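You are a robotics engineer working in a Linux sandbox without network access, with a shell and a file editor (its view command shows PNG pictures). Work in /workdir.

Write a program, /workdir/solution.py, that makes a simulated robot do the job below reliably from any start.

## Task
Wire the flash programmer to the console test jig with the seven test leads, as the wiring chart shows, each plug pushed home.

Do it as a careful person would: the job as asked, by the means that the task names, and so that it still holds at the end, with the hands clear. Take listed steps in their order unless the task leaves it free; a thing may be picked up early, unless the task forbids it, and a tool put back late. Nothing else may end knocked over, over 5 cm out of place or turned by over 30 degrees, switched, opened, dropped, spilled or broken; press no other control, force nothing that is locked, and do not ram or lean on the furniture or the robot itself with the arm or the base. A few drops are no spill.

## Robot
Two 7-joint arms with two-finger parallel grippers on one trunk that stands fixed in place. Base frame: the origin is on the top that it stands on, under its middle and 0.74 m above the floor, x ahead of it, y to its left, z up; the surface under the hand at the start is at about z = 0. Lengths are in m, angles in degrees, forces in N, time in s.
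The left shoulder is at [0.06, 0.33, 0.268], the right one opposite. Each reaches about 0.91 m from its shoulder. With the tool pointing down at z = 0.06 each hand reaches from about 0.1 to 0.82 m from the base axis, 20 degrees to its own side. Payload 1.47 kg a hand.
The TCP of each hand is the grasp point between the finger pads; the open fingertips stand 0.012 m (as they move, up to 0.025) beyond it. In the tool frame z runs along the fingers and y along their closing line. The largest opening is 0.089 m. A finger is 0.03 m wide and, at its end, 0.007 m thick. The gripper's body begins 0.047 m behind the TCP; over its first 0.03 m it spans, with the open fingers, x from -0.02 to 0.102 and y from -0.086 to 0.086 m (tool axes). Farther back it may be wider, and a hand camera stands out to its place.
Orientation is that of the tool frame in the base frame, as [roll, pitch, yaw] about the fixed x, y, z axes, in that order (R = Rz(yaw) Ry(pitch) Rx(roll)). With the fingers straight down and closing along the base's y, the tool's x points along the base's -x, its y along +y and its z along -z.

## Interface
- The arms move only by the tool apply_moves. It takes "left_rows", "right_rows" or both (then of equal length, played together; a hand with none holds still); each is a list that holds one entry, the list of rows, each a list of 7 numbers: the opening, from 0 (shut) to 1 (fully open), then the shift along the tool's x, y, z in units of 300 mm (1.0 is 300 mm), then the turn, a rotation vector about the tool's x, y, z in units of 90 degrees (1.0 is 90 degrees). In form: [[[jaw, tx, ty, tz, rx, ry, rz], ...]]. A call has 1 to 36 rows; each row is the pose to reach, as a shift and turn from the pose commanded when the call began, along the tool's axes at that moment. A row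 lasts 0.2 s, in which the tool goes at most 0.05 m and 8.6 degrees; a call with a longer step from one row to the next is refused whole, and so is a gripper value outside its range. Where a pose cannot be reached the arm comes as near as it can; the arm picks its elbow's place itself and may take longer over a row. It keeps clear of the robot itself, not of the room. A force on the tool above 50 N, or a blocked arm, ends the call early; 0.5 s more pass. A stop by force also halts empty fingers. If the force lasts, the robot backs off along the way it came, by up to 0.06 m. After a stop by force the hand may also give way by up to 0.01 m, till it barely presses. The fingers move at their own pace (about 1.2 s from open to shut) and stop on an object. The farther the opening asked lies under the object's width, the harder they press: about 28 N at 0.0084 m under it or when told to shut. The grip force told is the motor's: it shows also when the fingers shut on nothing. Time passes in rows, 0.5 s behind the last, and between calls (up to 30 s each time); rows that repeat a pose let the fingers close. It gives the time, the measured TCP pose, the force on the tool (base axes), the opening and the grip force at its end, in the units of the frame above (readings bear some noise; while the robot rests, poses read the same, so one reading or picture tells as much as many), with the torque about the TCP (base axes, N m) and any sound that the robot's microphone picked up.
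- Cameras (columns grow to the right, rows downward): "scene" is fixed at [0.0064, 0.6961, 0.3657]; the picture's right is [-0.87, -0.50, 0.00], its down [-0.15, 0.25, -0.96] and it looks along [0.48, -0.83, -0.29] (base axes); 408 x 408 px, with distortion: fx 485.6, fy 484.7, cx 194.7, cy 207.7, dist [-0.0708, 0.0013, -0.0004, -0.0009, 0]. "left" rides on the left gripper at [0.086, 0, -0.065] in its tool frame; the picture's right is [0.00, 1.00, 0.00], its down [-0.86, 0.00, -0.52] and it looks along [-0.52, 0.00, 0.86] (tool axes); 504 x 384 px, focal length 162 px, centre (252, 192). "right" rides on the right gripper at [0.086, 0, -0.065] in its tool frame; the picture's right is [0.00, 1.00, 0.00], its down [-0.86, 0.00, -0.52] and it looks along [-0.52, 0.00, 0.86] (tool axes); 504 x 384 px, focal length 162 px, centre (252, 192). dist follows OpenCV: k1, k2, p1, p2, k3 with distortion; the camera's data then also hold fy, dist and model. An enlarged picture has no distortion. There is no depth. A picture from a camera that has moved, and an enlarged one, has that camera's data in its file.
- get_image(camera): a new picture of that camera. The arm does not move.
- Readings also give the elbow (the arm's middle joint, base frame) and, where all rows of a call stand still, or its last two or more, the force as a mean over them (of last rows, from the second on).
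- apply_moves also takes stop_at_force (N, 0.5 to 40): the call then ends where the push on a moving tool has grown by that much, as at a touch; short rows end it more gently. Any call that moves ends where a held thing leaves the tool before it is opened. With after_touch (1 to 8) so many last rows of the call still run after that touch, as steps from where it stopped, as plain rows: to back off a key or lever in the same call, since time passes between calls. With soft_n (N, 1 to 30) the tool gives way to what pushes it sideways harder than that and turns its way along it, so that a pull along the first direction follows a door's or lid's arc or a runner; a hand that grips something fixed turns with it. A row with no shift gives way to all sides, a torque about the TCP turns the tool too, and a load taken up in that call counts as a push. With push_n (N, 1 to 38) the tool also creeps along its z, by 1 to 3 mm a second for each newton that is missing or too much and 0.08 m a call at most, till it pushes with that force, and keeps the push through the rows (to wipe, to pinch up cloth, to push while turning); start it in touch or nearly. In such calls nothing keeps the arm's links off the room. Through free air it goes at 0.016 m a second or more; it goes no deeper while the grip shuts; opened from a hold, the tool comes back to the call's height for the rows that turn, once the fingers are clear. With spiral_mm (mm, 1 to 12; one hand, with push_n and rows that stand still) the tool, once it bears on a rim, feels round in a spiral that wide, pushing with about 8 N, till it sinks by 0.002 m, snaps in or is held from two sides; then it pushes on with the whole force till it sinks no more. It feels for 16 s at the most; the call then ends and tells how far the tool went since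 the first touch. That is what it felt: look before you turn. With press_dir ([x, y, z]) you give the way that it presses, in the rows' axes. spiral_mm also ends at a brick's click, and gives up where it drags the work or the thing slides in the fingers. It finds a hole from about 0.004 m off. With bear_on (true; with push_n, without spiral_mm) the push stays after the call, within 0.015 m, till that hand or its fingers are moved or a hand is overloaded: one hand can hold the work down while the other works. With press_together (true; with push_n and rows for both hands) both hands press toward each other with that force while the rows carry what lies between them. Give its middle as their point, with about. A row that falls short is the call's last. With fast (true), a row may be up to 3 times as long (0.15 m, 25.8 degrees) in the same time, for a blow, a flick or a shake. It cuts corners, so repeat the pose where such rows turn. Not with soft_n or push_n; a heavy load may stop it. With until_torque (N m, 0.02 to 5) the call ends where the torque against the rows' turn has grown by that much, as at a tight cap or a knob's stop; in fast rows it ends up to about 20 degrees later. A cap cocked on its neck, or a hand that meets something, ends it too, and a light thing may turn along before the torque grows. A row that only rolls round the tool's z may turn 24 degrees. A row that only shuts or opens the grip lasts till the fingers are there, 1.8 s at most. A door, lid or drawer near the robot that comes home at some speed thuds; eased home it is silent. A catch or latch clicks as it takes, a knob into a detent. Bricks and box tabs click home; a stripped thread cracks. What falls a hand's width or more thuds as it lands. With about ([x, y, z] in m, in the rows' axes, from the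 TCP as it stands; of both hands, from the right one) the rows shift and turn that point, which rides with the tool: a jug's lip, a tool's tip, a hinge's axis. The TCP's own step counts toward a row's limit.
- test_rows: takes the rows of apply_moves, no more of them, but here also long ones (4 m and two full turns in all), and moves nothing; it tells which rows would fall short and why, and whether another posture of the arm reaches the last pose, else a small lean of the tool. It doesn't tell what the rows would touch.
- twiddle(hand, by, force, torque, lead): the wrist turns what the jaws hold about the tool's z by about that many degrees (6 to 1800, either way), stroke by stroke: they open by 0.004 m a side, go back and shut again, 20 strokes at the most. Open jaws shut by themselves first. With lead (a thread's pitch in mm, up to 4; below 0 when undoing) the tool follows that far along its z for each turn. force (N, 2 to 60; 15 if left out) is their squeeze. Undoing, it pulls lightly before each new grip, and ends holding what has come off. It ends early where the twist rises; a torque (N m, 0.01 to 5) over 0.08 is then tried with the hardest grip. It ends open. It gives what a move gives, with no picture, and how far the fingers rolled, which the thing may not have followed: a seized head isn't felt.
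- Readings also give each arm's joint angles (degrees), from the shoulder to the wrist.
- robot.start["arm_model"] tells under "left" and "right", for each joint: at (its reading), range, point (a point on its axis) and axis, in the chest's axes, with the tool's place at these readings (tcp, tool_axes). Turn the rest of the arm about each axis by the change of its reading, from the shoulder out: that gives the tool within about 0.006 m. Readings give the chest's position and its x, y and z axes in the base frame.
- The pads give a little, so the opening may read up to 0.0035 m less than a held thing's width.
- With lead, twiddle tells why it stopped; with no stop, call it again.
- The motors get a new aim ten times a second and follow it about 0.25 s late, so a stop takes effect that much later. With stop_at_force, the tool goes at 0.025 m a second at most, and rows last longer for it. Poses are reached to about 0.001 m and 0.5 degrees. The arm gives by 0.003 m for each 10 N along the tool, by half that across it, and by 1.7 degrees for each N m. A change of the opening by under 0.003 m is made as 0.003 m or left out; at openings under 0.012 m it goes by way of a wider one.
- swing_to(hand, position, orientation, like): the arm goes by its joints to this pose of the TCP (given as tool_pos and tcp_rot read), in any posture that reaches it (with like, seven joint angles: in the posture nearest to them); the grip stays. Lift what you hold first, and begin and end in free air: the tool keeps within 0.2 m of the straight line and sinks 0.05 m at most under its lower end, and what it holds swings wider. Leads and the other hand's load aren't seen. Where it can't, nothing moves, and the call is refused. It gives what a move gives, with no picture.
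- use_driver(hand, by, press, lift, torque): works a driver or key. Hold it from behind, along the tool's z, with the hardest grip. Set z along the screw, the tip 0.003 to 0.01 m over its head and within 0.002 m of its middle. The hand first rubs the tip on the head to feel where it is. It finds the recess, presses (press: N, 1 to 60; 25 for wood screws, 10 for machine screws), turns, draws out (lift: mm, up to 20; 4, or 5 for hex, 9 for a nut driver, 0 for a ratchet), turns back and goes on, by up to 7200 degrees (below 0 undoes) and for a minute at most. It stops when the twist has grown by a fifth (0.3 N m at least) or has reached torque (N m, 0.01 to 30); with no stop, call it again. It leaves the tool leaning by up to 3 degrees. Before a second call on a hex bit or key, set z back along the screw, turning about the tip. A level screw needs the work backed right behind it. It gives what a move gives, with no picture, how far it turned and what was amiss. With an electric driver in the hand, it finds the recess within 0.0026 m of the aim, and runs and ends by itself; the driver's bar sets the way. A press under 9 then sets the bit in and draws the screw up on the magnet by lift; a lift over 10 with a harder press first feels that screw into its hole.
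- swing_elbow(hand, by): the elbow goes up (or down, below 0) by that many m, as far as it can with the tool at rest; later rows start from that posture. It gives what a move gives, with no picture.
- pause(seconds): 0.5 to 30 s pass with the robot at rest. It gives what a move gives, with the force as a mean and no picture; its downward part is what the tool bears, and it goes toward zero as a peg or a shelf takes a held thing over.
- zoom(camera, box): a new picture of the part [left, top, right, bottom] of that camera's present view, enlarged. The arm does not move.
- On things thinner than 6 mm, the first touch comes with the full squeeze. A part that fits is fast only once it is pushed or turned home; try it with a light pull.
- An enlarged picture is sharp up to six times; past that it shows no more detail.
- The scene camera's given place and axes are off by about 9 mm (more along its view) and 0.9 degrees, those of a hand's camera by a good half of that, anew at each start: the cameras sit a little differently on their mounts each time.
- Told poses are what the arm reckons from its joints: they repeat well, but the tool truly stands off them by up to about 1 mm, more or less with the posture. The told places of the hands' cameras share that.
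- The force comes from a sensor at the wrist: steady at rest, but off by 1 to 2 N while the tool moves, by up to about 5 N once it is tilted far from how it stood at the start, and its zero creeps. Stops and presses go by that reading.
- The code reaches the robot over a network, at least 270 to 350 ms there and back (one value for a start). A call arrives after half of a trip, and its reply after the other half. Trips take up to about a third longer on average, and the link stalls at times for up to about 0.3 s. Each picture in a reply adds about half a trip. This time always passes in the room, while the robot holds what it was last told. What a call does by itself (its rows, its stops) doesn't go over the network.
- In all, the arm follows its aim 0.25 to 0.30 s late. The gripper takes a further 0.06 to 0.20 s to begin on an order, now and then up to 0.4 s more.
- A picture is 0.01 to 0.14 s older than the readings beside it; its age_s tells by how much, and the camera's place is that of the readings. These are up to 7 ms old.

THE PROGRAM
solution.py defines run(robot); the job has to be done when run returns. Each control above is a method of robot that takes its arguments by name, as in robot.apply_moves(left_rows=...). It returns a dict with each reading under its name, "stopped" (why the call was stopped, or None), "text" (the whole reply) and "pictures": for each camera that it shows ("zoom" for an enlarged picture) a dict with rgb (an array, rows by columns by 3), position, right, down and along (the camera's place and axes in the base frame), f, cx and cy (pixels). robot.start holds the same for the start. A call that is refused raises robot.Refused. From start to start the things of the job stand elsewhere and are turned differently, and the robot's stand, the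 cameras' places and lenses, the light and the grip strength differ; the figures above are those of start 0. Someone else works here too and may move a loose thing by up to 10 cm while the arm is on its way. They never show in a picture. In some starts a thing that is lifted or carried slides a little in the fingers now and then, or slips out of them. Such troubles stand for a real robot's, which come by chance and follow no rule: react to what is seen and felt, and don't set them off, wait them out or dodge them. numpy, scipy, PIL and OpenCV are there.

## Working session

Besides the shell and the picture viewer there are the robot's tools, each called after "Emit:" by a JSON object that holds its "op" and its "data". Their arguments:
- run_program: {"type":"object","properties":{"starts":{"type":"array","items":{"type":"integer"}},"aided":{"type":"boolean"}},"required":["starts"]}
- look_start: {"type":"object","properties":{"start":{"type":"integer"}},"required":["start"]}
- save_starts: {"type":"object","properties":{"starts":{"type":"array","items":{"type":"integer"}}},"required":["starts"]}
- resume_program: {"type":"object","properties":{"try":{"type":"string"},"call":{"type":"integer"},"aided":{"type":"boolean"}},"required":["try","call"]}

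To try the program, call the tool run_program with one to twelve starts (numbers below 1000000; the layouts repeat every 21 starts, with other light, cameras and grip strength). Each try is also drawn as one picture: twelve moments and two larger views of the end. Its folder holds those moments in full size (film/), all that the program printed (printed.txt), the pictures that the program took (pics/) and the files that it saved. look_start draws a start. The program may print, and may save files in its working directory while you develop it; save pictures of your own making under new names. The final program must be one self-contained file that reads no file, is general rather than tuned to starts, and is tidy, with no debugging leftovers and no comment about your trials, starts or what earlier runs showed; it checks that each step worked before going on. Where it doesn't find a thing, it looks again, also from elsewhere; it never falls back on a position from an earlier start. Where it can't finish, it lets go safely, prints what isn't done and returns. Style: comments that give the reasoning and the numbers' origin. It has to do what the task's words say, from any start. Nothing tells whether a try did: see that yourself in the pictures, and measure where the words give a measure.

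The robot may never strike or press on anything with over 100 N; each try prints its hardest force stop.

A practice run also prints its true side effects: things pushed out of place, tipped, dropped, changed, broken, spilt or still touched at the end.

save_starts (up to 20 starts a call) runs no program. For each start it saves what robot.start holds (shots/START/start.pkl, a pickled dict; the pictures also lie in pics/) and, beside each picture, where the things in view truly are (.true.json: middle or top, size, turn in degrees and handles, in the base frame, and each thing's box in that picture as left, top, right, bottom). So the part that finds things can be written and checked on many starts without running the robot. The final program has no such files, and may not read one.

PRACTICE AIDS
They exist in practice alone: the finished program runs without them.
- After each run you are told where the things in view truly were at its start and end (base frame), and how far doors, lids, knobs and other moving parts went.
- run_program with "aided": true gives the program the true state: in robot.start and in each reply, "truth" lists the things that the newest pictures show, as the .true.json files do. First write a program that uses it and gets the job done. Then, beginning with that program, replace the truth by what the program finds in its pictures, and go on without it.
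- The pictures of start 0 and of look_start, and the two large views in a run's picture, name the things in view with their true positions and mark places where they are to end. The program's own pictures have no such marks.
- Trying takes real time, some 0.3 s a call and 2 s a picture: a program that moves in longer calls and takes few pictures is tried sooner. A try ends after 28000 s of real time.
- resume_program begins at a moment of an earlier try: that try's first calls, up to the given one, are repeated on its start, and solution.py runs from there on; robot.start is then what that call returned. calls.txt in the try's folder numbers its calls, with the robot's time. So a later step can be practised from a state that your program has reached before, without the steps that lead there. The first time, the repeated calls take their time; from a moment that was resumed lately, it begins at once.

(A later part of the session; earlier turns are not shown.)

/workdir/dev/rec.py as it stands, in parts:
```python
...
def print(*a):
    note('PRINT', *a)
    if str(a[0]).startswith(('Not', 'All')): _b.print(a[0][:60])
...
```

View /workdir/view/fin034.png

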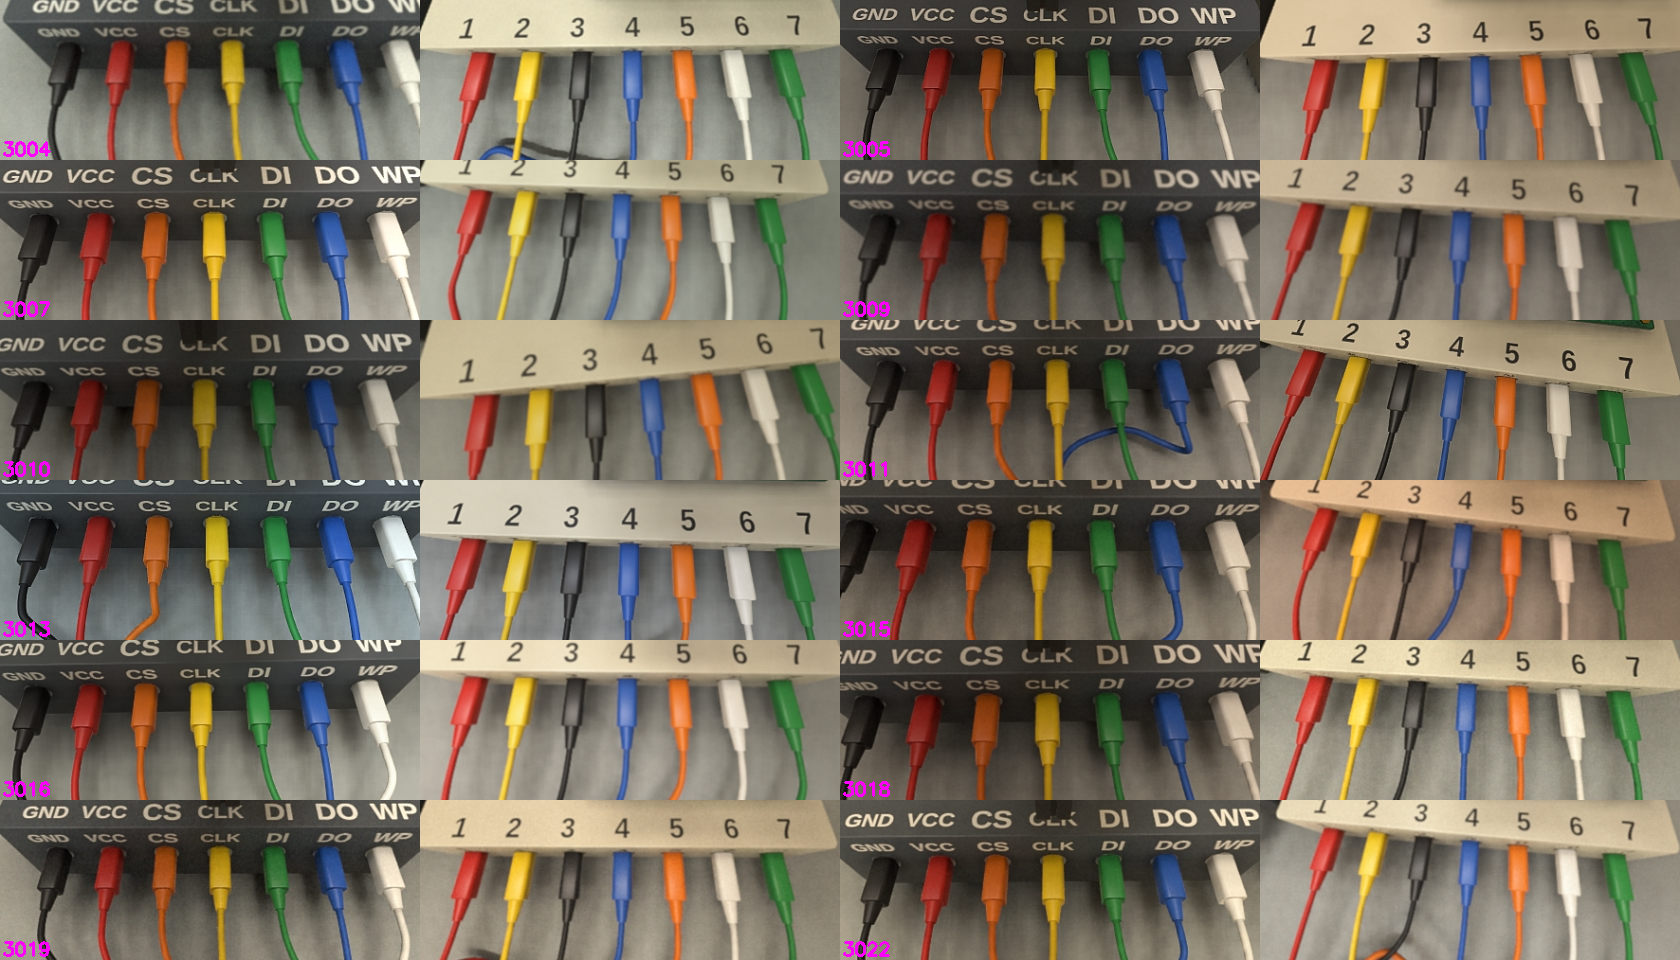

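View /workdir/view/a.png

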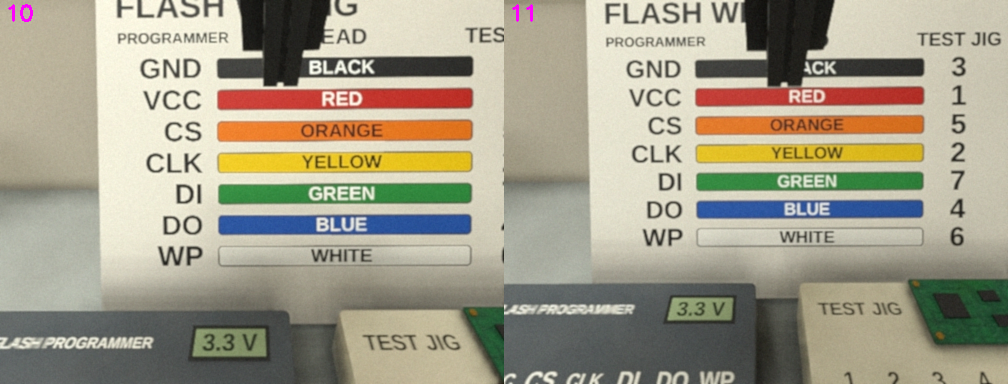

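Emit:
{"op": "run_program", "data": {"starts": [4200,4203,4205,4206,4209,4211,4212,4213,4214,4217,4218,4220]}}

```text
start 4200: the program ran to its end; ended at 1021 s after 397 calls; force stops 0; side effects: none; picture: runs/035_start4200/film.png
truly, at the start (base frame, m): black test lead middle [0.336, -0.068, 0.002]; black test plug middle [0.335, 0.162, 0.006], turned 96.0 degrees; black test plug middle [0.335, -0.298, 0.006], turned 73.0 degrees; red test lead middle [0.223, 0.019, 0.003]; red test plug middle [0.285, 0.241, 0.006], turned 34.0 degrees; red test plug middle [0.17, -0.203, 0.006], turned 130.0 degrees; orange test lead middle [0.4, -0.096, 0.002]; orange test plug middle [0.407, 0.134, 0.006], turned 85.0 degrees; orange test plug middle [0.392, -0.326, 0.006], turned 99.0 degrees; yellow test lead middle [0.286, -0.173, 0.002]; yellow test plug middle [0.317, 0.055, 0.006], turned 61.0 degrees; yellow test plug middle [0.256, -0.401, 0.006], turned 83.0 degrees; green test lead middle [0.201, -0.125, 0.002]; green test plug middle [0.21, 0.101, 0.006], turned 106.0 degrees; blue test lead middle [0.366, -0.102, 0.002]; blue test plug middle [0.368, 0.128, 0.006], turned 102.0 degrees
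truly, at the end (base frame, m): black test lead middle [0.347, -0.02, 0.013]; black test plug middle [0.445, 0.145, 0.03], turned -126.0 degrees; black test plug middle [0.41, -0.19, 0.03], turned -52.0 degrees; red test lead middle [0.323, 0.006, 0.013]; red test plug middle [0.445, 0.115, 0.03], turned -147.0 degrees; red test plug middle [0.408, -0.13, 0.03], turned 175.0 degrees; orange test lead middle [0.35, -0.076, 0.011]; orange test plug middle [0.445, 0.085, 0.03], turned -125.0 degrees; orange test plug middle [0.412, -0.25, 0.03], turned -85.0 degrees; yellow test lead middle [0.318, -0.049, 0.011]; yellow test plug middle [0.445, 0.055, 0.03], turned -112.0 degrees; yellow test plug middle [0.409, -0.16, 0.03], turned 41.0 degrees; green test lead middle [0.348, -0.14, 0.022]; green test plug middle [0.445, 0.025, 0.03], turned -123.0 degrees; green test plug middle [0.414, -0.31, 0.03], turned 89.0 degrees; blue test lead middle [0.36, -0.125, 0.011]
All fourteen plugs are home.

start 4203: the program ran to its end; ended at 962 s after 366 calls; force stops 0; side effects: none; picture: runs/035_start4203/film.png
truly, at the start (base frame, m): black test lead middle [0.255, 0.069, 0.002]; black test plug middle [0.226, 0.297, 0.006], turned 123.0 degrees; black test plug middle [0.297, -0.157, 0.006], turned 46.0 degrees; red test lead middle [0.17, -0.088, 0.002]; red test plug middle [0.182, 0.142, 0.006], turned 80.0 degrees; red test plug middle [0.16, -0.317, 0.006], turned 70.0 degrees; orange test lead middle [0.354, -0.034, 0.002]; orange test plug middle [0.364, 0.196, 0.006], turned 84.0 degrees; orange test plug middle [0.344, -0.264, 0.006], turned 98.0 degrees; yellow test lead middle [0.274, -0.151, 0.002]; yellow test plug middle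 [0.214, 0.07, 0.006], turned 99.0 degrees; yellow test plug middle [0.338, -0.371, 0.006], turned -81.0 degrees; green test lead middle [0.102, 0.026, 0.002]; green test plug middle [0.179, -0.191, 0.006], turned 111.0 degrees; blue test lead middle [0.319, -0.06, 0.003]; blue test plug middle [0.324, 0.17, 0.006], turned -155.0 degrees
truly, at the end (base frame, m): black test lead middle [0.294, 0.037, 0.012]; black test plug middle [0.396, 0.196, 0.03], turned 143.0 degrees; black test plug middle [0.373, -0.12, 0.03], turned -37.0 degrees; red test lead middle [0.278, 0.057, 0.013]; red test plug middle [0.396, 0.166, 0.03], turned -161.0 degrees; red test plug middle [0.379, -0.06, 0.03], turned 50.0 degrees; orange test lead middle [0.296, -0.016, 0.014]; orange test plug middle [0.395, 0.136, 0.03], turned -107.0 degrees; orange test plug middle [0.366, -0.179, 0.03], turned -22.0 degrees; yellow test lead middle [0.308, -0.039, 0.015]; yellow test plug middle [0.396, 0.106, 0.03], turned -109.0 degrees; yellow test plug middle [0.376, -0.09, 0.03], turned -98.0 degrees; green test lead middle [0.295, -0.087, 0.014]; green test plug middle [0.395, 0.076, 0.03], turned 116.0 degrees; green test plug middle [0.36, -0.239, 0.03], turned 43.0 degrees; blue test lead middle [0.299, -0.057, 0.011]
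All fourteen plugs are home.

start 4205: the program ran to its end; ended at 1001 s after 367 calls; force stops 0; side effects: none; picture: runs/035_start4205/film.png
truly, at the start (base frame, m): black test lead middle [0.303, 0.053, 0.002]; black test plug middle [0.324, 0.283, 0.006], turned 90.0 degrees; black test plug middle [0.283, -0.176, 0.006], turned 64.0 degrees; red test lead middle [0.176, -0.088, 0.003]; red test plug middle [0.186, 0.135, 0.006], turned 67.0 degrees; red test plug middle [0.168, -0.314, 0.006], turned 115.0 degrees; orange test lead middle [0.363, 0.038, 0.002]; orange test plug middle [0.357, 0.268, 0.006], turned 88.0 degrees; orange test plug middle [0.368, -0.192, 0.006], turned 102.0 degrees; yellow test lead middle [0.267, -0.153, 0.002]; yellow test plug middle [0.267, 0.077, 0.006], turned -80.0 degrees; yellow test plug middle [0.28, -0.383, 0.006], turned -52.0 degrees; green test lead middle [0.2, 0.059, 0.002]; green test plug middle [0.245, 0.281, 0.006], turned 98.0 degrees; green test plug middle [0.15, -0.159, 0.006], turned 64.0 degrees; blue test lead middle [0.319, -0.094, 0.002]
truly, at the end (base frame, m): black test lead middle [0.311, 0.03, 0.014]; black test plug middle [0.395, 0.195, 0.03], turned 173.0 degrees; black test plug middle [0.395, -0.135, 0.03], turned 7.0 degrees; red test lead middle [0.288, 0.042, 0.014]; red test plug middle [0.395, 0.165, 0.03], turned -115.0 degrees; red test plug middle [0.395, -0.075, 0.03], turned 40.0 degrees; orange test lead middle [0.312, -0.037, 0.012]; orange test plug middle [0.395, 0.135, 0.03], turned -110.0 degrees; orange test plug middle [0.395, -0.195, 0.03], turned -87.0 degrees; yellow test lead middle [0.285, -0.005, 0.012]; yellow test plug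 middle [0.395, 0.105, 0.03], turned -114.0 degrees; yellow test plug middle [0.395, -0.105, 0.03], turned 42.0 degrees; green test lead middle [0.31, -0.087, 0.017]; green test plug middle [0.395, 0.075, 0.03], turned 144.0 degrees; green test plug middle [0.395, -0.255, 0.03], turned 38.0 degrees; blue test lead middle [0.31, -0.079, 0.011]
All fourteen plugs are home.

start 4206: the program ran to its end; ended at 1085 s after 397 calls; force stops 0; side effects: none; picture: runs/035_start4206/film.png
truly, at the start (base frame, m): black test lead middle [0.335, -0.07, 0.002]; black test plug middle [0.374, 0.156, 0.006], turned 83.0 degrees; black test plug middle [0.295, -0.296, 0.006], turned -40.0 degrees; red test lead middle [0.194, 0.008, 0.002]; red test plug middle [0.195, 0.238, 0.006], turned 86.0 degrees; red test plug middle [0.195, -0.222, 0.006], turned 96.0 degrees; orange test lead middle [0.353, 0.018, 0.003]; orange test plug middle [0.345, 0.244, 0.006], turned 112.0 degrees; orange test plug middle [0.345, -0.204, 0.006], turned 115.0 degrees; yellow test lead middle [0.222, 0.108, 0.002]; yellow test plug middle [0.233, 0.338, 0.006], turned 66.0 degrees; yellow test plug middle [0.212, -0.122, 0.006], turned 89.0 degrees; green test lead middle [0.146, -0.005, 0.002]; green test plug middle [0.13, -0.235, 0.006], turned 90.0 degrees; blue test lead middle [0.31, 0.02, 0.003]; blue test plug middle [0.306, 0.25, 0.006], turned 175.0 degrees
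truly, at the end (base frame, m): black test lead middle [0.324, 0.074, 0.016]; black test plug middle [0.395, 0.245, 0.03], turned -95.0 degrees; black test plug middle [0.366, -0.088, 0.03], turned -66.0 degrees; red test lead middle [0.275, 0.1, 0.013]; red test plug middle [0.396, 0.215, 0.03], turned -178.0 degrees; red test plug middle [0.369, -0.028, 0.03], turned 14.0 degrees; orange test lead middle [0.297, 0.022, 0.013]; orange test plug middle [0.395, 0.185, 0.03], turned 173.0 degrees; orange test plug middle [0.364, -0.148, 0.03], turned 76.0 degrees; yellow test lead middle [0.27, 0.056, 0.013]; yellow test plug middle [0.396, 0.155, 0.03], turned 110.0 degrees; yellow test plug middle [0.367, -0.058, 0.03], turned -57.0 degrees; green test lead middle [0.294, -0.037, 0.022]; green test plug middle [0.396, 0.125, 0.03], turned 143.0 degrees; green test plug middle [0.361, -0.208, 0.03], turned -175.0 degrees; blue test lead middle [0.271, 0.004, 0.012]
All fourteen plugs are home.

start 4209: the program ran to its end; ended at 1036 s after 380 calls; force stops 0; side effects: none; picture: runs/035_start4209/film.png
truly, at the start (base frame, m): black test lead middle [0.335, 0.032, 0.002]; black test plug middle [0.335, 0.262, 0.006], turned 98.0 degrees; black test plug middle [0.335, -0.198, 0.006], turned 72.0 degrees; red test lead middle [0.213, 0.123, 0.003]; red test plug middle [0.233, 0.352, 0.006], turned 93.0 degrees; red test plug middle [0.193, -0.106, 0.006], turned 85.0 degrees; orange test lead middle [0.426, -0.035, 0.003]; orange test plug middle [0.421, 0.194, 0.006], turned 94.0 degrees; orange test plug middle [0.414, -0.263, 0.006], turned 118.0 degrees; yellow test lead middle [0.264, -0.007, 0.002]; yellow test plug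 middle [0.266, 0.222, 0.006], turned 68.0 degrees; yellow test plug middle [0.262, -0.237, 0.006], turned 91.0 degrees; green test lead middle [0.192, -0.014, 0.002]; green test plug middle [0.169, 0.215, 0.006], turned 124.0 degrees; green test plug middle [0.213, -0.243, 0.006], turned 176.0 degrees; blue test lead middle [0.424, 0.041, 0.004]
truly, at the end (base frame, m): black test lead middle [0.36, 0.072, 0.012]; black test plug middle [0.445, 0.245, 0.03], turned -162.0 degrees; black test plug middle [0.431, -0.091, 0.03], turned -29.0 degrees; red test lead middle [0.332, 0.096, 0.013]; red test plug middle [0.445, 0.215, 0.03], turned 129.0 degrees; red test plug middle [0.431, -0.031, 0.03], turned 12.0 degrees; orange test lead middle [0.363, 0.012, 0.015]; orange test plug middle [0.445, 0.185, 0.03], turned -152.0 degrees; orange test plug middle [0.43, -0.152, 0.03], turned -49.0 degrees; yellow test lead middle [0.327, 0.049, 0.013]; yellow test plug middle [0.445, 0.155, 0.03], turned -123.0 degrees; yellow test plug middle [0.431, -0.061, 0.03], turned 36.0 degrees; green test lead middle [0.354, -0.041, 0.021]; green test plug middle [0.445, 0.125, 0.03], turned -97.0 degrees; green test plug middle [0.43, -0.211, 0.03], turned 66.0 degrees; blue test lead middle [0.343, -0.004, 0.014]
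Trying again: the plug did not snap into the programmer
All fourteen plugs are home.

start 4211: the program ran to its end; ended at 894 s after 337 calls; force stops 0; side effects: none; picture: runs/035_start4211/film.png
truly, at the start (base frame, m): black test lead middle [0.356, 0.089, 0.004]; black test plug middle [0.428, 0.306, 0.006], turned 35.0 degrees; black test plug middle [0.309, -0.131, 0.006], turned -31.0 degrees; red test lead middle [0.241, 0.115, 0.002]; red test plug middle [0.296, 0.337, 0.006], turned 66.0 degrees; red test plug middle [0.19, -0.109, 0.006], turned 87.0 degrees; orange test lead middle [0.37, 0.075, 0.005]; orange test plug middle [0.381, 0.298, 0.006], turned 4.0 degrees; orange test plug middle [0.381, -0.15, 0.006], turned 88.0 degrees; yellow test lead middle [0.259, 0.076, 0.003]; yellow test plug middle [0.244, 0.305, 0.006], turned 49.0 degrees; yellow test plug middle [0.277, -0.152, 0.006], turned 153.0 degrees; green test lead middle [0.278, -0.046, 0.002]; green test plug middle [0.288, 0.183, 0.006], turned 99.0 degrees; green test plug middle [0.27, -0.276, 0.006], turned 87.0 degrees; blue test lead middle [0.377, -0.023, 0.002]
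truly, at the end (base frame, m): black test lead middle [0.351, 0.084, 0.012]; black test plug middle [0.445, 0.245, 0.03], turned -136.0 degrees; black test plug middle [0.422, -0.084, 0.03], turned 47.0 degrees; red test lead middle [0.343, 0.085, 0.015]; red test plug middle [0.445, 0.215, 0.03], turned -124.0 degrees; red test plug middle [0.422, -0.024, 0.03], turned 51.0 degrees; orange test lead middle [0.351, 0.022, 0.013]; orange test plug middle [0.445, 0.185, 0.03], turned 139.0 degrees; orange test plug middle [0.422, -0.144, 0.03], turned 79.0 degrees; yellow test lead middle [0.322, 0.061, 0.013]; yellow test plug middle [0.445, 0.155, 0.03], turned -158.0 degrees; yellow test plug middle [0.422, -0.054, 0.03], turned -31.0 degrees; green test lead middle [0.349, -0.033, 0.017]; green test plug middle [0.445, 0.125, 0.03], turned -153.0 degrees; green test plug middle [0.422, -0.204, 0.03], turned -71.0 degrees; blue test lead middle [0.361, -0.002, 0.011]
All fourteen plugs are home.

start 4212: the program ran to its end; ended at 1109 s after 403 calls; force stops 0; side effects: none; picture: runs/035_start4212/film.png
truly, at the start (base frame, m): black test lead middle [0.334, -0.068, 0.003]; black test plug middle [0.335, 0.163, 0.006], turned -91.0 degrees; black test plug middle [0.335, -0.298, 0.006], turned 92.0 degrees; red test lead middle [0.344, -0.174, 0.004]; red test plug middle [0.436, 0.022, 0.006], turned 49.0 degrees; red test plug middle [0.298, -0.395, 0.006], turned 113.0 degrees; orange test lead middle [0.393, -0.084, 0.002]; orange test plug middle [0.383, 0.145, 0.006], turned 97.0 degrees; orange test plug middle [0.395, -0.314, 0.006], turned 103.0 degrees; yellow test lead middle [0.252, -0.058, 0.002]; yellow test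 plug middle [0.243, 0.172, 0.006], turned 71.0 degrees; yellow test plug middle [0.262, -0.288, 0.006], turned 94.0 degrees; green test lead middle [0.165, -0.035, 0.002]; green test plug middle [0.124, 0.191, 0.006], turned 119.0 degrees; green test plug middle [0.207, -0.261, 0.006], turned 105.0 degrees; blue test lead middle [0.373, 0.008, 0.002]
truly, at the end (base frame, m): black test lead middle [0.342, -0.005, 0.015]; black test plug middle [0.448, 0.146, 0.03], turned 169.0 degrees; black test plug middle [0.422, -0.163, 0.03], turned -54.0 degrees; red test lead middle [0.346, -0.031, 0.014]; red test plug middle [0.447, 0.116, 0.03], turned -161.0 degrees; red test plug middle [0.427, -0.103, 0.03], turned -89.0 degrees; orange test lead middle [0.355, -0.063, 0.014]; orange test plug middle [0.447, 0.086, 0.03], turned -99.0 degrees; orange test plug middle [0.416, -0.223, 0.03], turned -42.0 degrees; yellow test lead middle [0.321, -0.033, 0.014]; yellow test plug middle [0.446, 0.056, 0.03], turned 156.0 degrees; yellow test plug middle [0.425, -0.133, 0.03], turned 18.0 degrees; green test lead middle [0.334, -0.122, 0.02]; green test plug middle [0.446, 0.026, 0.03], turned -162.0 degrees; green test plug middle [0.41, -0.283, 0.03], turned 29.0 degrees; blue test lead middle [0.333, -0.069, 0.012]
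Trying again: the lead in the right hand did not come along
Trying again: the plug did not snap into the programmer
All fourteen plugs are home.

start 4213: the program ran to its end; ended at 1090 s after 405 calls; force stops 1, the hardest at 50 N; side effects: none; picture: runs/035_start4213/film.png
truly, at the start (base frame, m): black test lead middle [0.311, 0.004, 0.002]; black test plug middle [0.335, 0.233, 0.006], turned -148.0 degrees; black test plug middle [0.287, -0.225, 0.006], turned -3.0 degrees; red test lead middle [0.17, -0.016, 0.003]; red test plug middle [0.199, 0.209, 0.006], turned 75.0 degrees; red test plug middle [0.129, -0.24, 0.006], turned 101.0 degrees; orange test lead middle [0.358, -0.106, 0.002]; orange test plug middle [0.358, 0.124, 0.006], turned 87.0 degrees; orange test plug middle [0.358, -0.336, 0.006], turned 99.0 degrees; yellow test lead middle [0.224, -0.084, 0.002]; yellow test plug middle [0.225, 0.146, 0.006], turned 70.0 degrees; yellow test plug middle [0.225, -0.314, 0.006], turned 91.0 degrees; green test lead middle [0.142, -0.128, 0.002]; green test plug middle [0.115, 0.093, 0.006], turned 110.0 degrees; green test plug middle [0.165, -0.348, 0.006], turned 107.0 degrees; blue test lead middle [0.319, -0.105, 0.002]
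truly, at the end (base frame, m): black test lead middle [0.311, -0.026, 0.013]; black test plug middle [0.395, 0.145, 0.03], turned 113.0 degrees; black test plug middle [0.382, -0.191, 0.03], turned -61.0 degrees; red test lead middle [0.284, 0.0, 0.014]; red test plug middle [0.395, 0.115, 0.03], turned 162.0 degrees; red test plug middle [0.382, -0.131, 0.03], turned -29.0 degrees; orange test lead middle [0.314, -0.076, 0.014]; orange test plug middle [0.395, 0.085, 0.03], turned 147.0 degrees; orange test plug middle [0.381, -0.251, 0.03], turned -87.0 degrees; yellow test lead middle [0.281, -0.042, 0.012]; yellow test plug middle [0.395, 0.055, 0.03], turned -114.0 degrees; yellow test plug middle [0.382, -0.161, 0.03], turned 13.0 degrees; green test lead middle [0.315, -0.135, 0.022]; green test plug middle [0.395, 0.025, 0.03], turned -121.0 degrees; green test plug middle [0.381, -0.311, 0.03], turned -81.0 degrees; blue test lead middle [0.287, -0.096, 0.012]
Trying again: the left fingers shut to 0.4 mm
Trying again: the left fingers shut to 2.3 mm
All fourteen plugs are home.

start 4214: the program ran to its end; ended at 1072 s after 400 calls; force stops 0; side effects: none; picture: runs/035_start4214/film.png
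truly, at the start (base frame, m): black test lead middle [0.288, -0.085, 0.002]; black test plug middle [0.289, 0.145, 0.006], turned 103.0 degrees; black test plug middle [0.287, -0.315, 0.006], turned 72.0 degrees; red test lead middle [0.202, -0.15, 0.003]; red test plug middle [0.202, 0.077, 0.007], turned -4.0 degrees; red test plug middle [0.208, -0.378, 0.006], turned 151.0 degrees; orange test lead middle [0.309, -0.001, 0.003]; orange test plug middle [0.26, 0.224, 0.006], turned -36.0 degrees; orange test plug middle [0.371, -0.223, 0.006], turned 111.0 degrees; yellow test lead middle [0.202, -0.069, 0.003]; yellow test plug middle [0.193, 0.16, 0.006], turned -55.0 degrees; yellow test plug middle [0.217, -0.296, 0.006], turned 101.0 degrees; green test lead middle [0.12, -0.062, 0.002]; green test plug middle [0.085, 0.165, 0.006], turned 117.0 degrees; green test plug middle [0.156, -0.29, 0.006], turned 103.0 degrees; blue test lead middle [0.348, -0.118, 0.002]
truly, at the end (base frame, m): black test lead middle [0.309, -0.021, 0.014]; black test plug middle [0.395, 0.145, 0.03], turned -108.0 degrees; black test plug middle [0.371, -0.17, 0.03], turned 41.0 degrees; red test lead middle [0.281, -0.021, 0.013]; red test plug middle [0.395, 0.115, 0.03], turned -113.0 degrees; red test plug middle [0.37, -0.11, 0.03], turned -19.0 degrees; orange test lead middle [0.299, -0.072, 0.014]; orange test plug middle [0.395, 0.085, 0.03], turned -149.0 degrees; orange test plug middle [0.371, -0.23, 0.03], turned 27.0 degrees; yellow test lead middle [0.27, -0.037, 0.013]; yellow test plug middle [0.395, 0.055, 0.03], turned -141.0 degrees; yellow test plug middle [0.37, -0.14, 0.03], turned 53.0 degrees; green test lead middle [0.292, -0.131, 0.021]; green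 test plug middle [0.395, 0.025, 0.03], turned 82.0 degrees; green test plug middle [0.372, -0.29, 0.03], turned -31.0 degrees; blue test lead middle [0.275, -0.087, 0.015]
Trying again: the lead in the left hand did not come along
All fourteen plugs are home.

start 4217: the program ran to its end; ended at 956 s after 356 calls; force stops 0; side effects: none; picture: runs/035_start4217/film.png
truly, at the start (base frame, m): black test lead middle [0.319, 0.091, 0.002]; black test plug middle [0.294, 0.32, 0.006], turned 134.0 degrees; black test plug middle [0.341, -0.138, 0.006], turned 80.0 degrees; red test lead middle [0.262, 0.091, 0.003]; red test plug middle [0.262, 0.319, 0.006], turned 56.0 degrees; red test plug middle [0.255, -0.137, 0.006], turned 42.0 degrees; orange test lead middle [0.395, 0.016, 0.002]; orange test plug middle [0.395, 0.246, 0.006], turned 88.0 degrees; orange test plug middle [0.395, -0.214, 0.006], turned 100.0 degrees; yellow test lead middle [0.261, 0.021, 0.002]; yellow test plug middle [0.252, 0.247, 0.006], turned 90.0 degrees; yellow test plug middle [0.265, -0.207, 0.006], turned 89.0 degrees; green test lead middle [0.215, 0.116, 0.002]; green test plug middle [0.229, 0.345, 0.006], turned 105.0 degrees; green test plug middle [0.201, -0.114, 0.006], turned 91.0 degrees; blue test lead middle [0.357, -0.016, 0.002]
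truly, at the end (base frame, m): black test lead middle [0.345, 0.089, 0.015]; black test plug middle [0.445, 0.245, 0.03], turned -122.0 degrees; black test plug middle [0.424, -0.077, 0.03], turned -3.0 degrees; red test lead middle [0.329, 0.107, 0.014]; red test plug middle [0.445, 0.215, 0.03], turned 163.0 degrees; red test plug middle [0.431, -0.017, 0.03], turned -43.0 degrees; orange test lead middle [0.347, 0.03, 0.012]; orange test plug middle [0.445, 0.185, 0.03], turned -103.0 degrees; orange test plug middle [0.416, -0.136, 0.03], turned -57.0 degrees; yellow test lead middle [0.323, 0.058, 0.015]; yellow test plug middle [0.445, 0.155, 0.03], turned 167.0 degrees; yellow test plug middle [0.427, -0.047, 0.03], turned -27.0 degrees; green test lead middle [0.337, -0.028, 0.02]; green test plug middle [0.445, 0.125, 0.03], turned 100.0 degrees; green test plug middle [0.409, -0.196, 0.03], turned 106.0 degrees; blue test lead middle [0.321, 0.012, 0.011]
All fourteen plugs are home.

start 4218: the program ran to its end; ended at 1101 s after 412 calls; force stops 0; side effects: none; picture: runs/035_start4218/film.png
truly, at the start (base frame, m): black test lead middle [0.332, -0.068, 0.003]; black test plug middle [0.335, 0.162, 0.006], turned 121.0 degrees; black test plug middle [0.325, -0.297, 0.006], turned 88.0 degrees; red test lead middle [0.16, 0.018, 0.002]; red test plug middle [0.147, 0.248, 0.006], turned 89.0 degrees; red test plug middle [0.174, -0.211, 0.006], turned 100.0 degrees; orange test lead middle [0.395, -0.084, 0.002]; orange test plug middle [0.395, 0.146, 0.006], turned 88.0 degrees; orange test plug middle [0.395, -0.314, 0.006], turned 100.0 degrees; yellow test lead middle [0.317, -0.173, 0.002]; yellow test plug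 middle [0.279, 0.054, 0.006], turned 82.0 degrees; yellow test plug middle [0.356, -0.399, 0.006], turned 102.0 degrees; green test lead middle [0.213, -0.106, 0.002]; green test plug middle [0.16, 0.118, 0.006], turned 122.0 degrees; green test plug middle [0.267, -0.329, 0.006], turned 108.0 degrees; blue test lead middle [0.366, -0.092, 0.002]
truly, at the end (base frame, m): black test lead middle [0.341, -0.015, 0.012]; black test plug middle [0.445, 0.145, 0.03], turned 123.0 degrees; black test plug middle [0.417, -0.168, 0.03], turned 25.0 degrees; red test lead middle [0.323, 0.007, 0.014]; red test plug middle [0.445, 0.115, 0.03], turned -96.0 degrees; red test plug middle [0.421, -0.108, 0.03], turned 85.0 degrees; orange test lead middle [0.344, -0.07, 0.009]; orange test plug middle [0.445, 0.085, 0.03], turned -98.0 degrees; orange test plug middle [0.414, -0.228, 0.03], turned -33.0 degrees; yellow test lead middle [0.33, -0.06, 0.014]; yellow test plug middle [0.445, 0.055, 0.03], turned -90.0 degrees; yellow test plug middle [0.419, -0.138, 0.03], turned -95.0 degrees; green test lead middle [0.336, -0.127, 0.017]; green test plug middle [0.445, 0.025, 0.03], turned -126.0 degrees; green test plug middle [0.41, -0.288, 0.03], turned -68.0 degrees; blue test lead middle [0.335, -0.069, 0.01]
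Trying again: the lead in the right hand did not come along
Trying again: the right hand met something on its way down
Trying again: the right hand fell short of its aim
All fourteen plugs are home.

start 4220: the program ran to its end; ended at 1082 s after 395 calls; force stops 0; side effects: none; picture: runs/035_start4220/film.png
truly, at the start (base frame, m): black test lead middle [0.257, 0.037, 0.002]; black test plug middle [0.218, 0.264, 0.006], turned 107.0 degrees; black test plug middle [0.295, -0.19, 0.006], turned 81.0 degrees; red test lead middle [0.202, -0.119, 0.002]; red test plug middle [0.191, 0.11, 0.006], turned 76.0 degrees; red test plug middle [0.218, -0.349, 0.006], turned 87.0 degrees; orange test lead middle [0.312, 0.021, 0.002]; orange test plug middle [0.285, 0.246, 0.006], turned 100.0 degrees; orange test plug middle [0.335, -0.202, 0.006], turned 104.0 degrees; yellow test lead middle [0.145, 0.077, 0.003]; yellow test plug middle [0.163, 0.306, 0.006], turned 52.0 degrees; yellow test plug middle [0.135, -0.153, 0.006], turned 133.0 degrees; green test lead middle [0.142, -0.036, 0.002]; green test plug middle [0.122, 0.189, 0.006], turned 111.0 degrees; green test plug middle [0.162, -0.261, 0.006], turned 99.0 degrees; blue test lead middle [0.317, -0.042, 0.003]
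truly, at the end (base frame, m): black test lead middle [0.305, 0.022, 0.012]; black test plug middle [0.395, 0.195, 0.03], turned 136.0 degrees; black test plug middle [0.371, -0.135, 0.03], turned -54.0 degrees; red test lead middle [0.283, 0.03, 0.014]; red test plug middle [0.395, 0.165, 0.03], turned 167.0 degrees; red test plug middle [0.363, -0.076, 0.03], turned 68.0 degrees; orange test lead middle [0.308, -0.032, 0.012]; orange test plug middle [0.395, 0.135, 0.03], turned -147.0 degrees; orange test plug middle [0.38, -0.195, 0.03], turned 15.0 degrees; yellow test lead middle [0.271, -0.002, 0.014]; yellow test plug middle [0.395, 0.105, 0.03], turned 134.0 degrees; yellow test plug middle [0.367, -0.106, 0.03], turned -27.0 degrees; green test lead middle [0.308, -0.094, 0.023]; green test plug middle [0.395, 0.075, 0.03], turned 137.0 degrees; green test plug middle [0.389, -0.254, 0.03], turned -62.0 degrees; blue test lead middle [0.282, -0.035, 0.012]
All fourteen plugs are home.
```

```bash
cd /workdir && cmp solution.py /tmp/final_c.py && echo same && python -m dev.fin 035; ls -la view/a.png; wc solution.py
```

```text
same
-rw-r--r-- 1 agent agent 2442726 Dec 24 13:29 view/a.png
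 1558 10045 83526 solution.py
```

View /workdir/view/a.png

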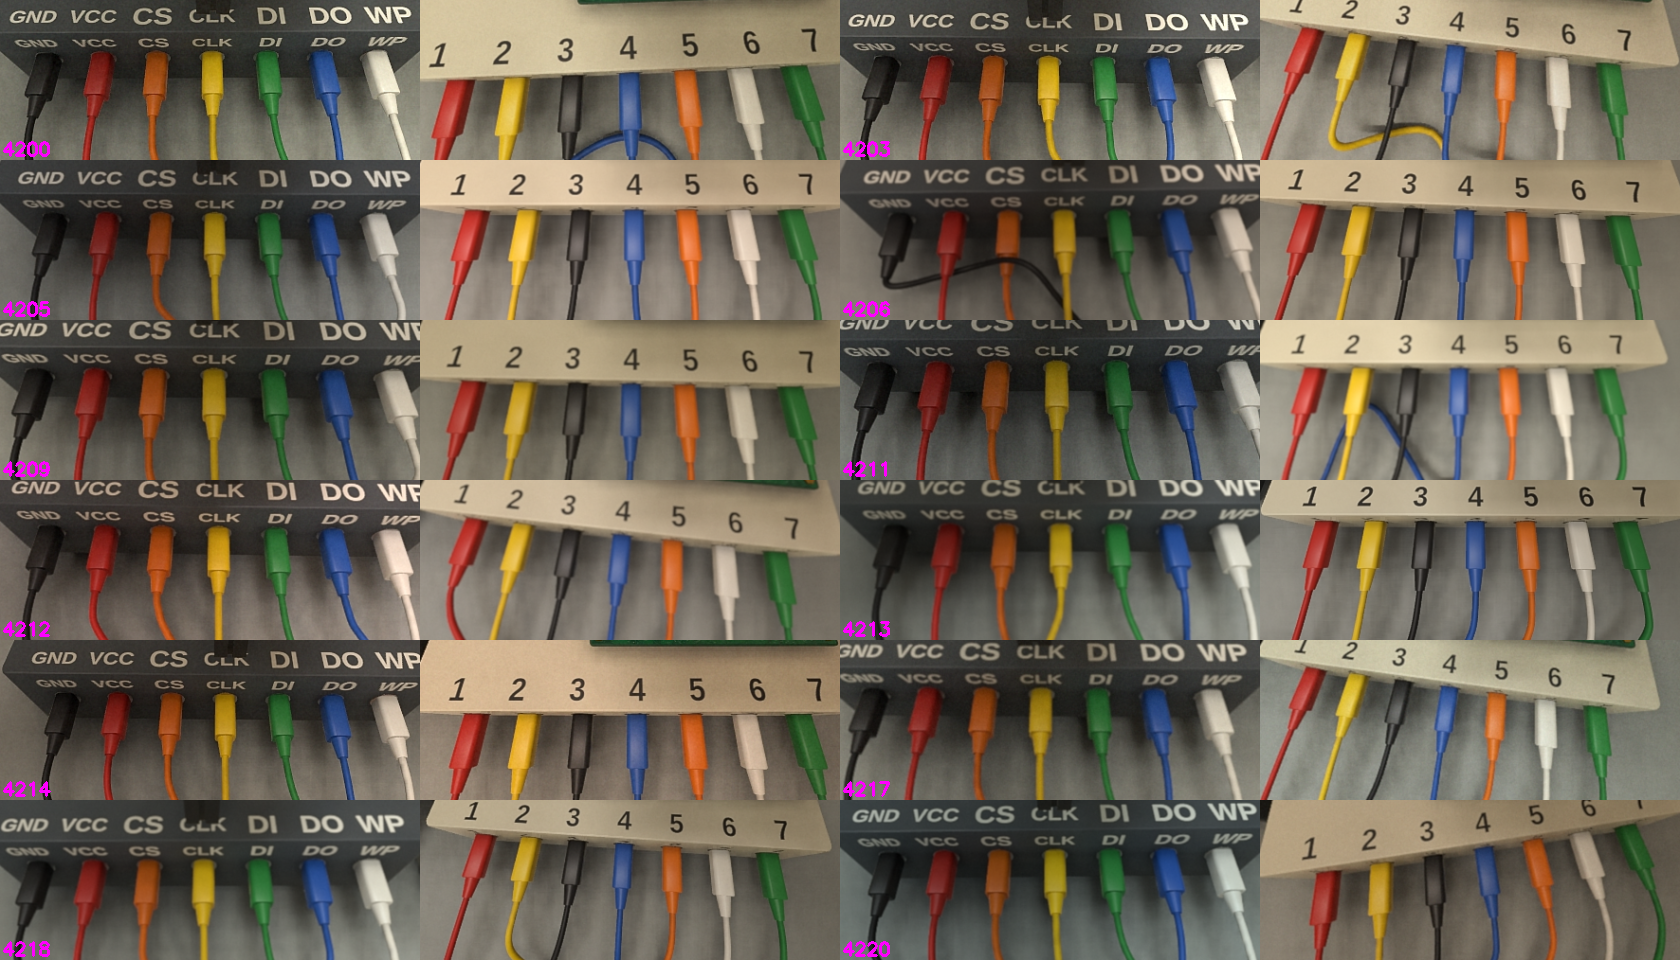

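```bash
cd /workdir && cat dev/fin.py; echo ------; cat dev/insp.py | head -60; echo ------; cat dev/insp2.py | head -60; ls; ls -d */035* 2>/dev/null
```

```text
from dev.h import *
ims=[]
for d in sorted(glob.glob(f'runs/{sys.argv[1]}*')):
    r=d[5:]; fs=picfiles(r); row=[]
    for k in (-4,-2):
        im=P(r,k)['rgb']; h,w=im.shape[:2]
        row.append(cv2.resize(im[::-1,::-1][int(h*.36):int(h*.80),int(w*.06):int(w*.94)],(420,160),interpolation=cv2.INTER_AREA))
    im=np.ascontiguousarray(np.hstack(row)); cv2.putText(im,r[9:],(2,155),0,0.6,(255,0,255),2); ims.append(im)
while len(ims)%2: ims.append(ims[0]*0)
cv2.imwrite('view/a.png',np.vstack([np.hstack(ims[i:i+2]) for i in range(0,len(ims),2)])[...,::-1])
------
# gather all inspections (top view, front view, box) of the runs into one pickle
from dev.h import *
from multiprocessing import Pool
def one(r):
    try:
        fs=picfiles(r); F=[round(json.load(open(f[:-4]+'.json'))['f']) for f in fs]
        if os.path.exists(f'runs/{r}/cal.pkl'):
            M,boxes=loadcal(r)
        else:
            j=recal(r); M={h:j.arms[h].mount for h in HANDS}; boxes=j.boxes
        out=[]; n=0
        for k,f in enumerate(F):
            if f==272:
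                h=HANDS[n%2]; n+=1; b=boxes[h]
                b.follow(View(P(r,k-1),M[h])); b.follow(View(P(r,k),M[h])); b.refine(View(P(r,k+1),M[h]))
                out.append((r,k,h,b.pose.copy(),M[h]))
        return out
    except Exception as e:
        print(r,e); return []
if __name__=='__main__':
    rs=[d[5:] for p in sys.argv[1:] for d in sorted(glob.glob(f'runs/{p}*'))]
    with Pool(os.cpu_count()) as p: res=sum(p.map(one,rs),[])
    pickle.dump(res,open('/tmp/insp.pkl','wb')); print(len(res))
------
from dev.h import *
res=pickle.load(open('/tmp/insp.pkl','rb'))
rows=[]
for r,k,h,pose,m in res:
    b=Box(BOX_NAMES[h],pose); top=View(P(r,k),m); fr=View(P(r,k+1),m)
    for i in range(7):
        a=b.standing_out(top,i); c=b.standing_out(fr,i)
        rows.append((*a,*c))
        if abs(a[1])>0.0009 or a[0]<0.4: print(r,k,h,i,'top %.2f %.1f  front %.2f %.1f'%(a[0],a[1]*1e3,c[0],c[1]*1e3))
rows=np.array(rows)*[1,1e3,1,1e3]
print(np.percentile(rows,[1,5,25,50,75,95,99],axis=0))
__pycache__
build.sh
dev
final.sh
lg.py
lg.sh
lgs.sh
parts
pics
runs
shots
solution.py
start0
view
runs/035_start4200
runs/035_start4203
runs/035_start4205
runs/035_start4206
runs/035_start4209
runs/035_start4211
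runs/035_start4212
runs/035_start4213
runs/035_start4214
runs/035_start4217
runs/035_start4218
runs/035_start4220
```

```bash
cd /workdir && timeout 540 python -m dev.insp 035 && python -m dev.insp2
```

```text
24
035_start4200 80 right 2 top 0.40 -0.2  front 0.47 0.9
035_start4206 77 left 2 top 0.39 -0.2  front 0.52 0.5
035_start4211 71 right 2 top 0.32 -0.3  front 0.43 0.4
[[ 0.3932 -0.6027  0.4183 -1.1024]
 [ 0.4732 -0.4716  0.444  -0.7981]
 [ 0.5468 -0.2775  0.4935  0.0901]
 [ 0.5781 -0.121   0.5642  0.6176]
 [ 0.6184  0.0581  0.6091  0.9535]
 [ 0.6754  0.2484  0.6663  1.2961]
 [ 0.6926  0.2857  0.6862  1.4089]]
```

```bash
cd /workdir && for d in runs/034* runs/035*; do echo "== $d"; cat $d/printed.txt | cut -c1-170 | head -20; done; grep -nE "open\(|pickle|truth|imwrite|\.save\(|imread|np\.load" solution.py; python -c "import ast;ast.parse(open('solution.py').read());print('parses')"
```

```text
== runs/034_start3004
Looking again: the chart could not be read
All fourteen plugs are home.
== runs/034_start3005
All fourteen plugs are home.
== runs/034_start3007
All fourteen plugs are home.
== runs/034_start3009
Trying again: the lead in the left hand did not come along
Laying the orange plug down where it is: the lead in the left hand did not come along
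All fourteen plugs are home.
== runs/034_start3010
All fourteen plugs are home.
== runs/034_start3011
Trying again: the left hand fell short of its aim
All fourteen plugs are home.
== runs/034_start3013
All fourteen plugs are home.
== runs/034_start3015
Trying again: another lead is in the way at the orange plug
Trying again: the lead in the right hand did not come along
Trying again: the lead in the left hand did not come along
Trying again: the plug did not snap into the programmer
All fourteen plugs are home.
== runs/034_start3016
Trying again: the left fingers shut to 0.7 mm
Trying again: the lead in the left hand did not come along
Laying the blue plug down where it is: the lead in the left hand did not come along
Trying again: the right fingers shut to 0.0 mm
Trying again: the right fingers shut to 0.0 mm
Trying again: the right fingers shut to 0.0 mm
Trying again: the right fingers shut to 0.0 mm
All fourteen plugs are home.
== runs/034_start3018
Trying again: the right fingers shut to 12.2 mm
All fourteen plugs are home.
== runs/034_start3019
All fourteen plugs are home.
== runs/034_start3022
All fourteen plugs are home.
== runs/035_start4200
All fourteen plugs are home.
== runs/035_start4203
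All fourteen plugs are home.
== runs/035_start4205
All fourteen plugs are home.
== runs/035_start4206
All fourteen plugs are home.
== runs/035_start4209
Trying again: the plug did not snap into the programmer
All fourteen plugs are home.
== runs/035_start4211
All fourteen plugs are home.
== runs/035_start4212
Trying again: the lead in the right hand did not come along
Trying again: the plug did not snap into the programmer
All fourteen plugs are home.
== runs/035_start4213
Trying again: the left fingers shut to 0.4 mm
Trying again: the left fingers shut to 2.3 mm
All fourteen plugs are home.
== runs/035_start4214
Trying again: the lead in the left hand did not come along
All fourteen plugs are home.
== runs/035_start4217
All fourteen plugs are home.
== runs/035_start4218
Trying again: the lead in the right hand did not come along
Trying again: the right hand met something on its way down
Trying again: the right hand fell short of its aim
All fourteen plugs are home.
== runs/035_start4220
All fourteen plugs are home.
parses
```

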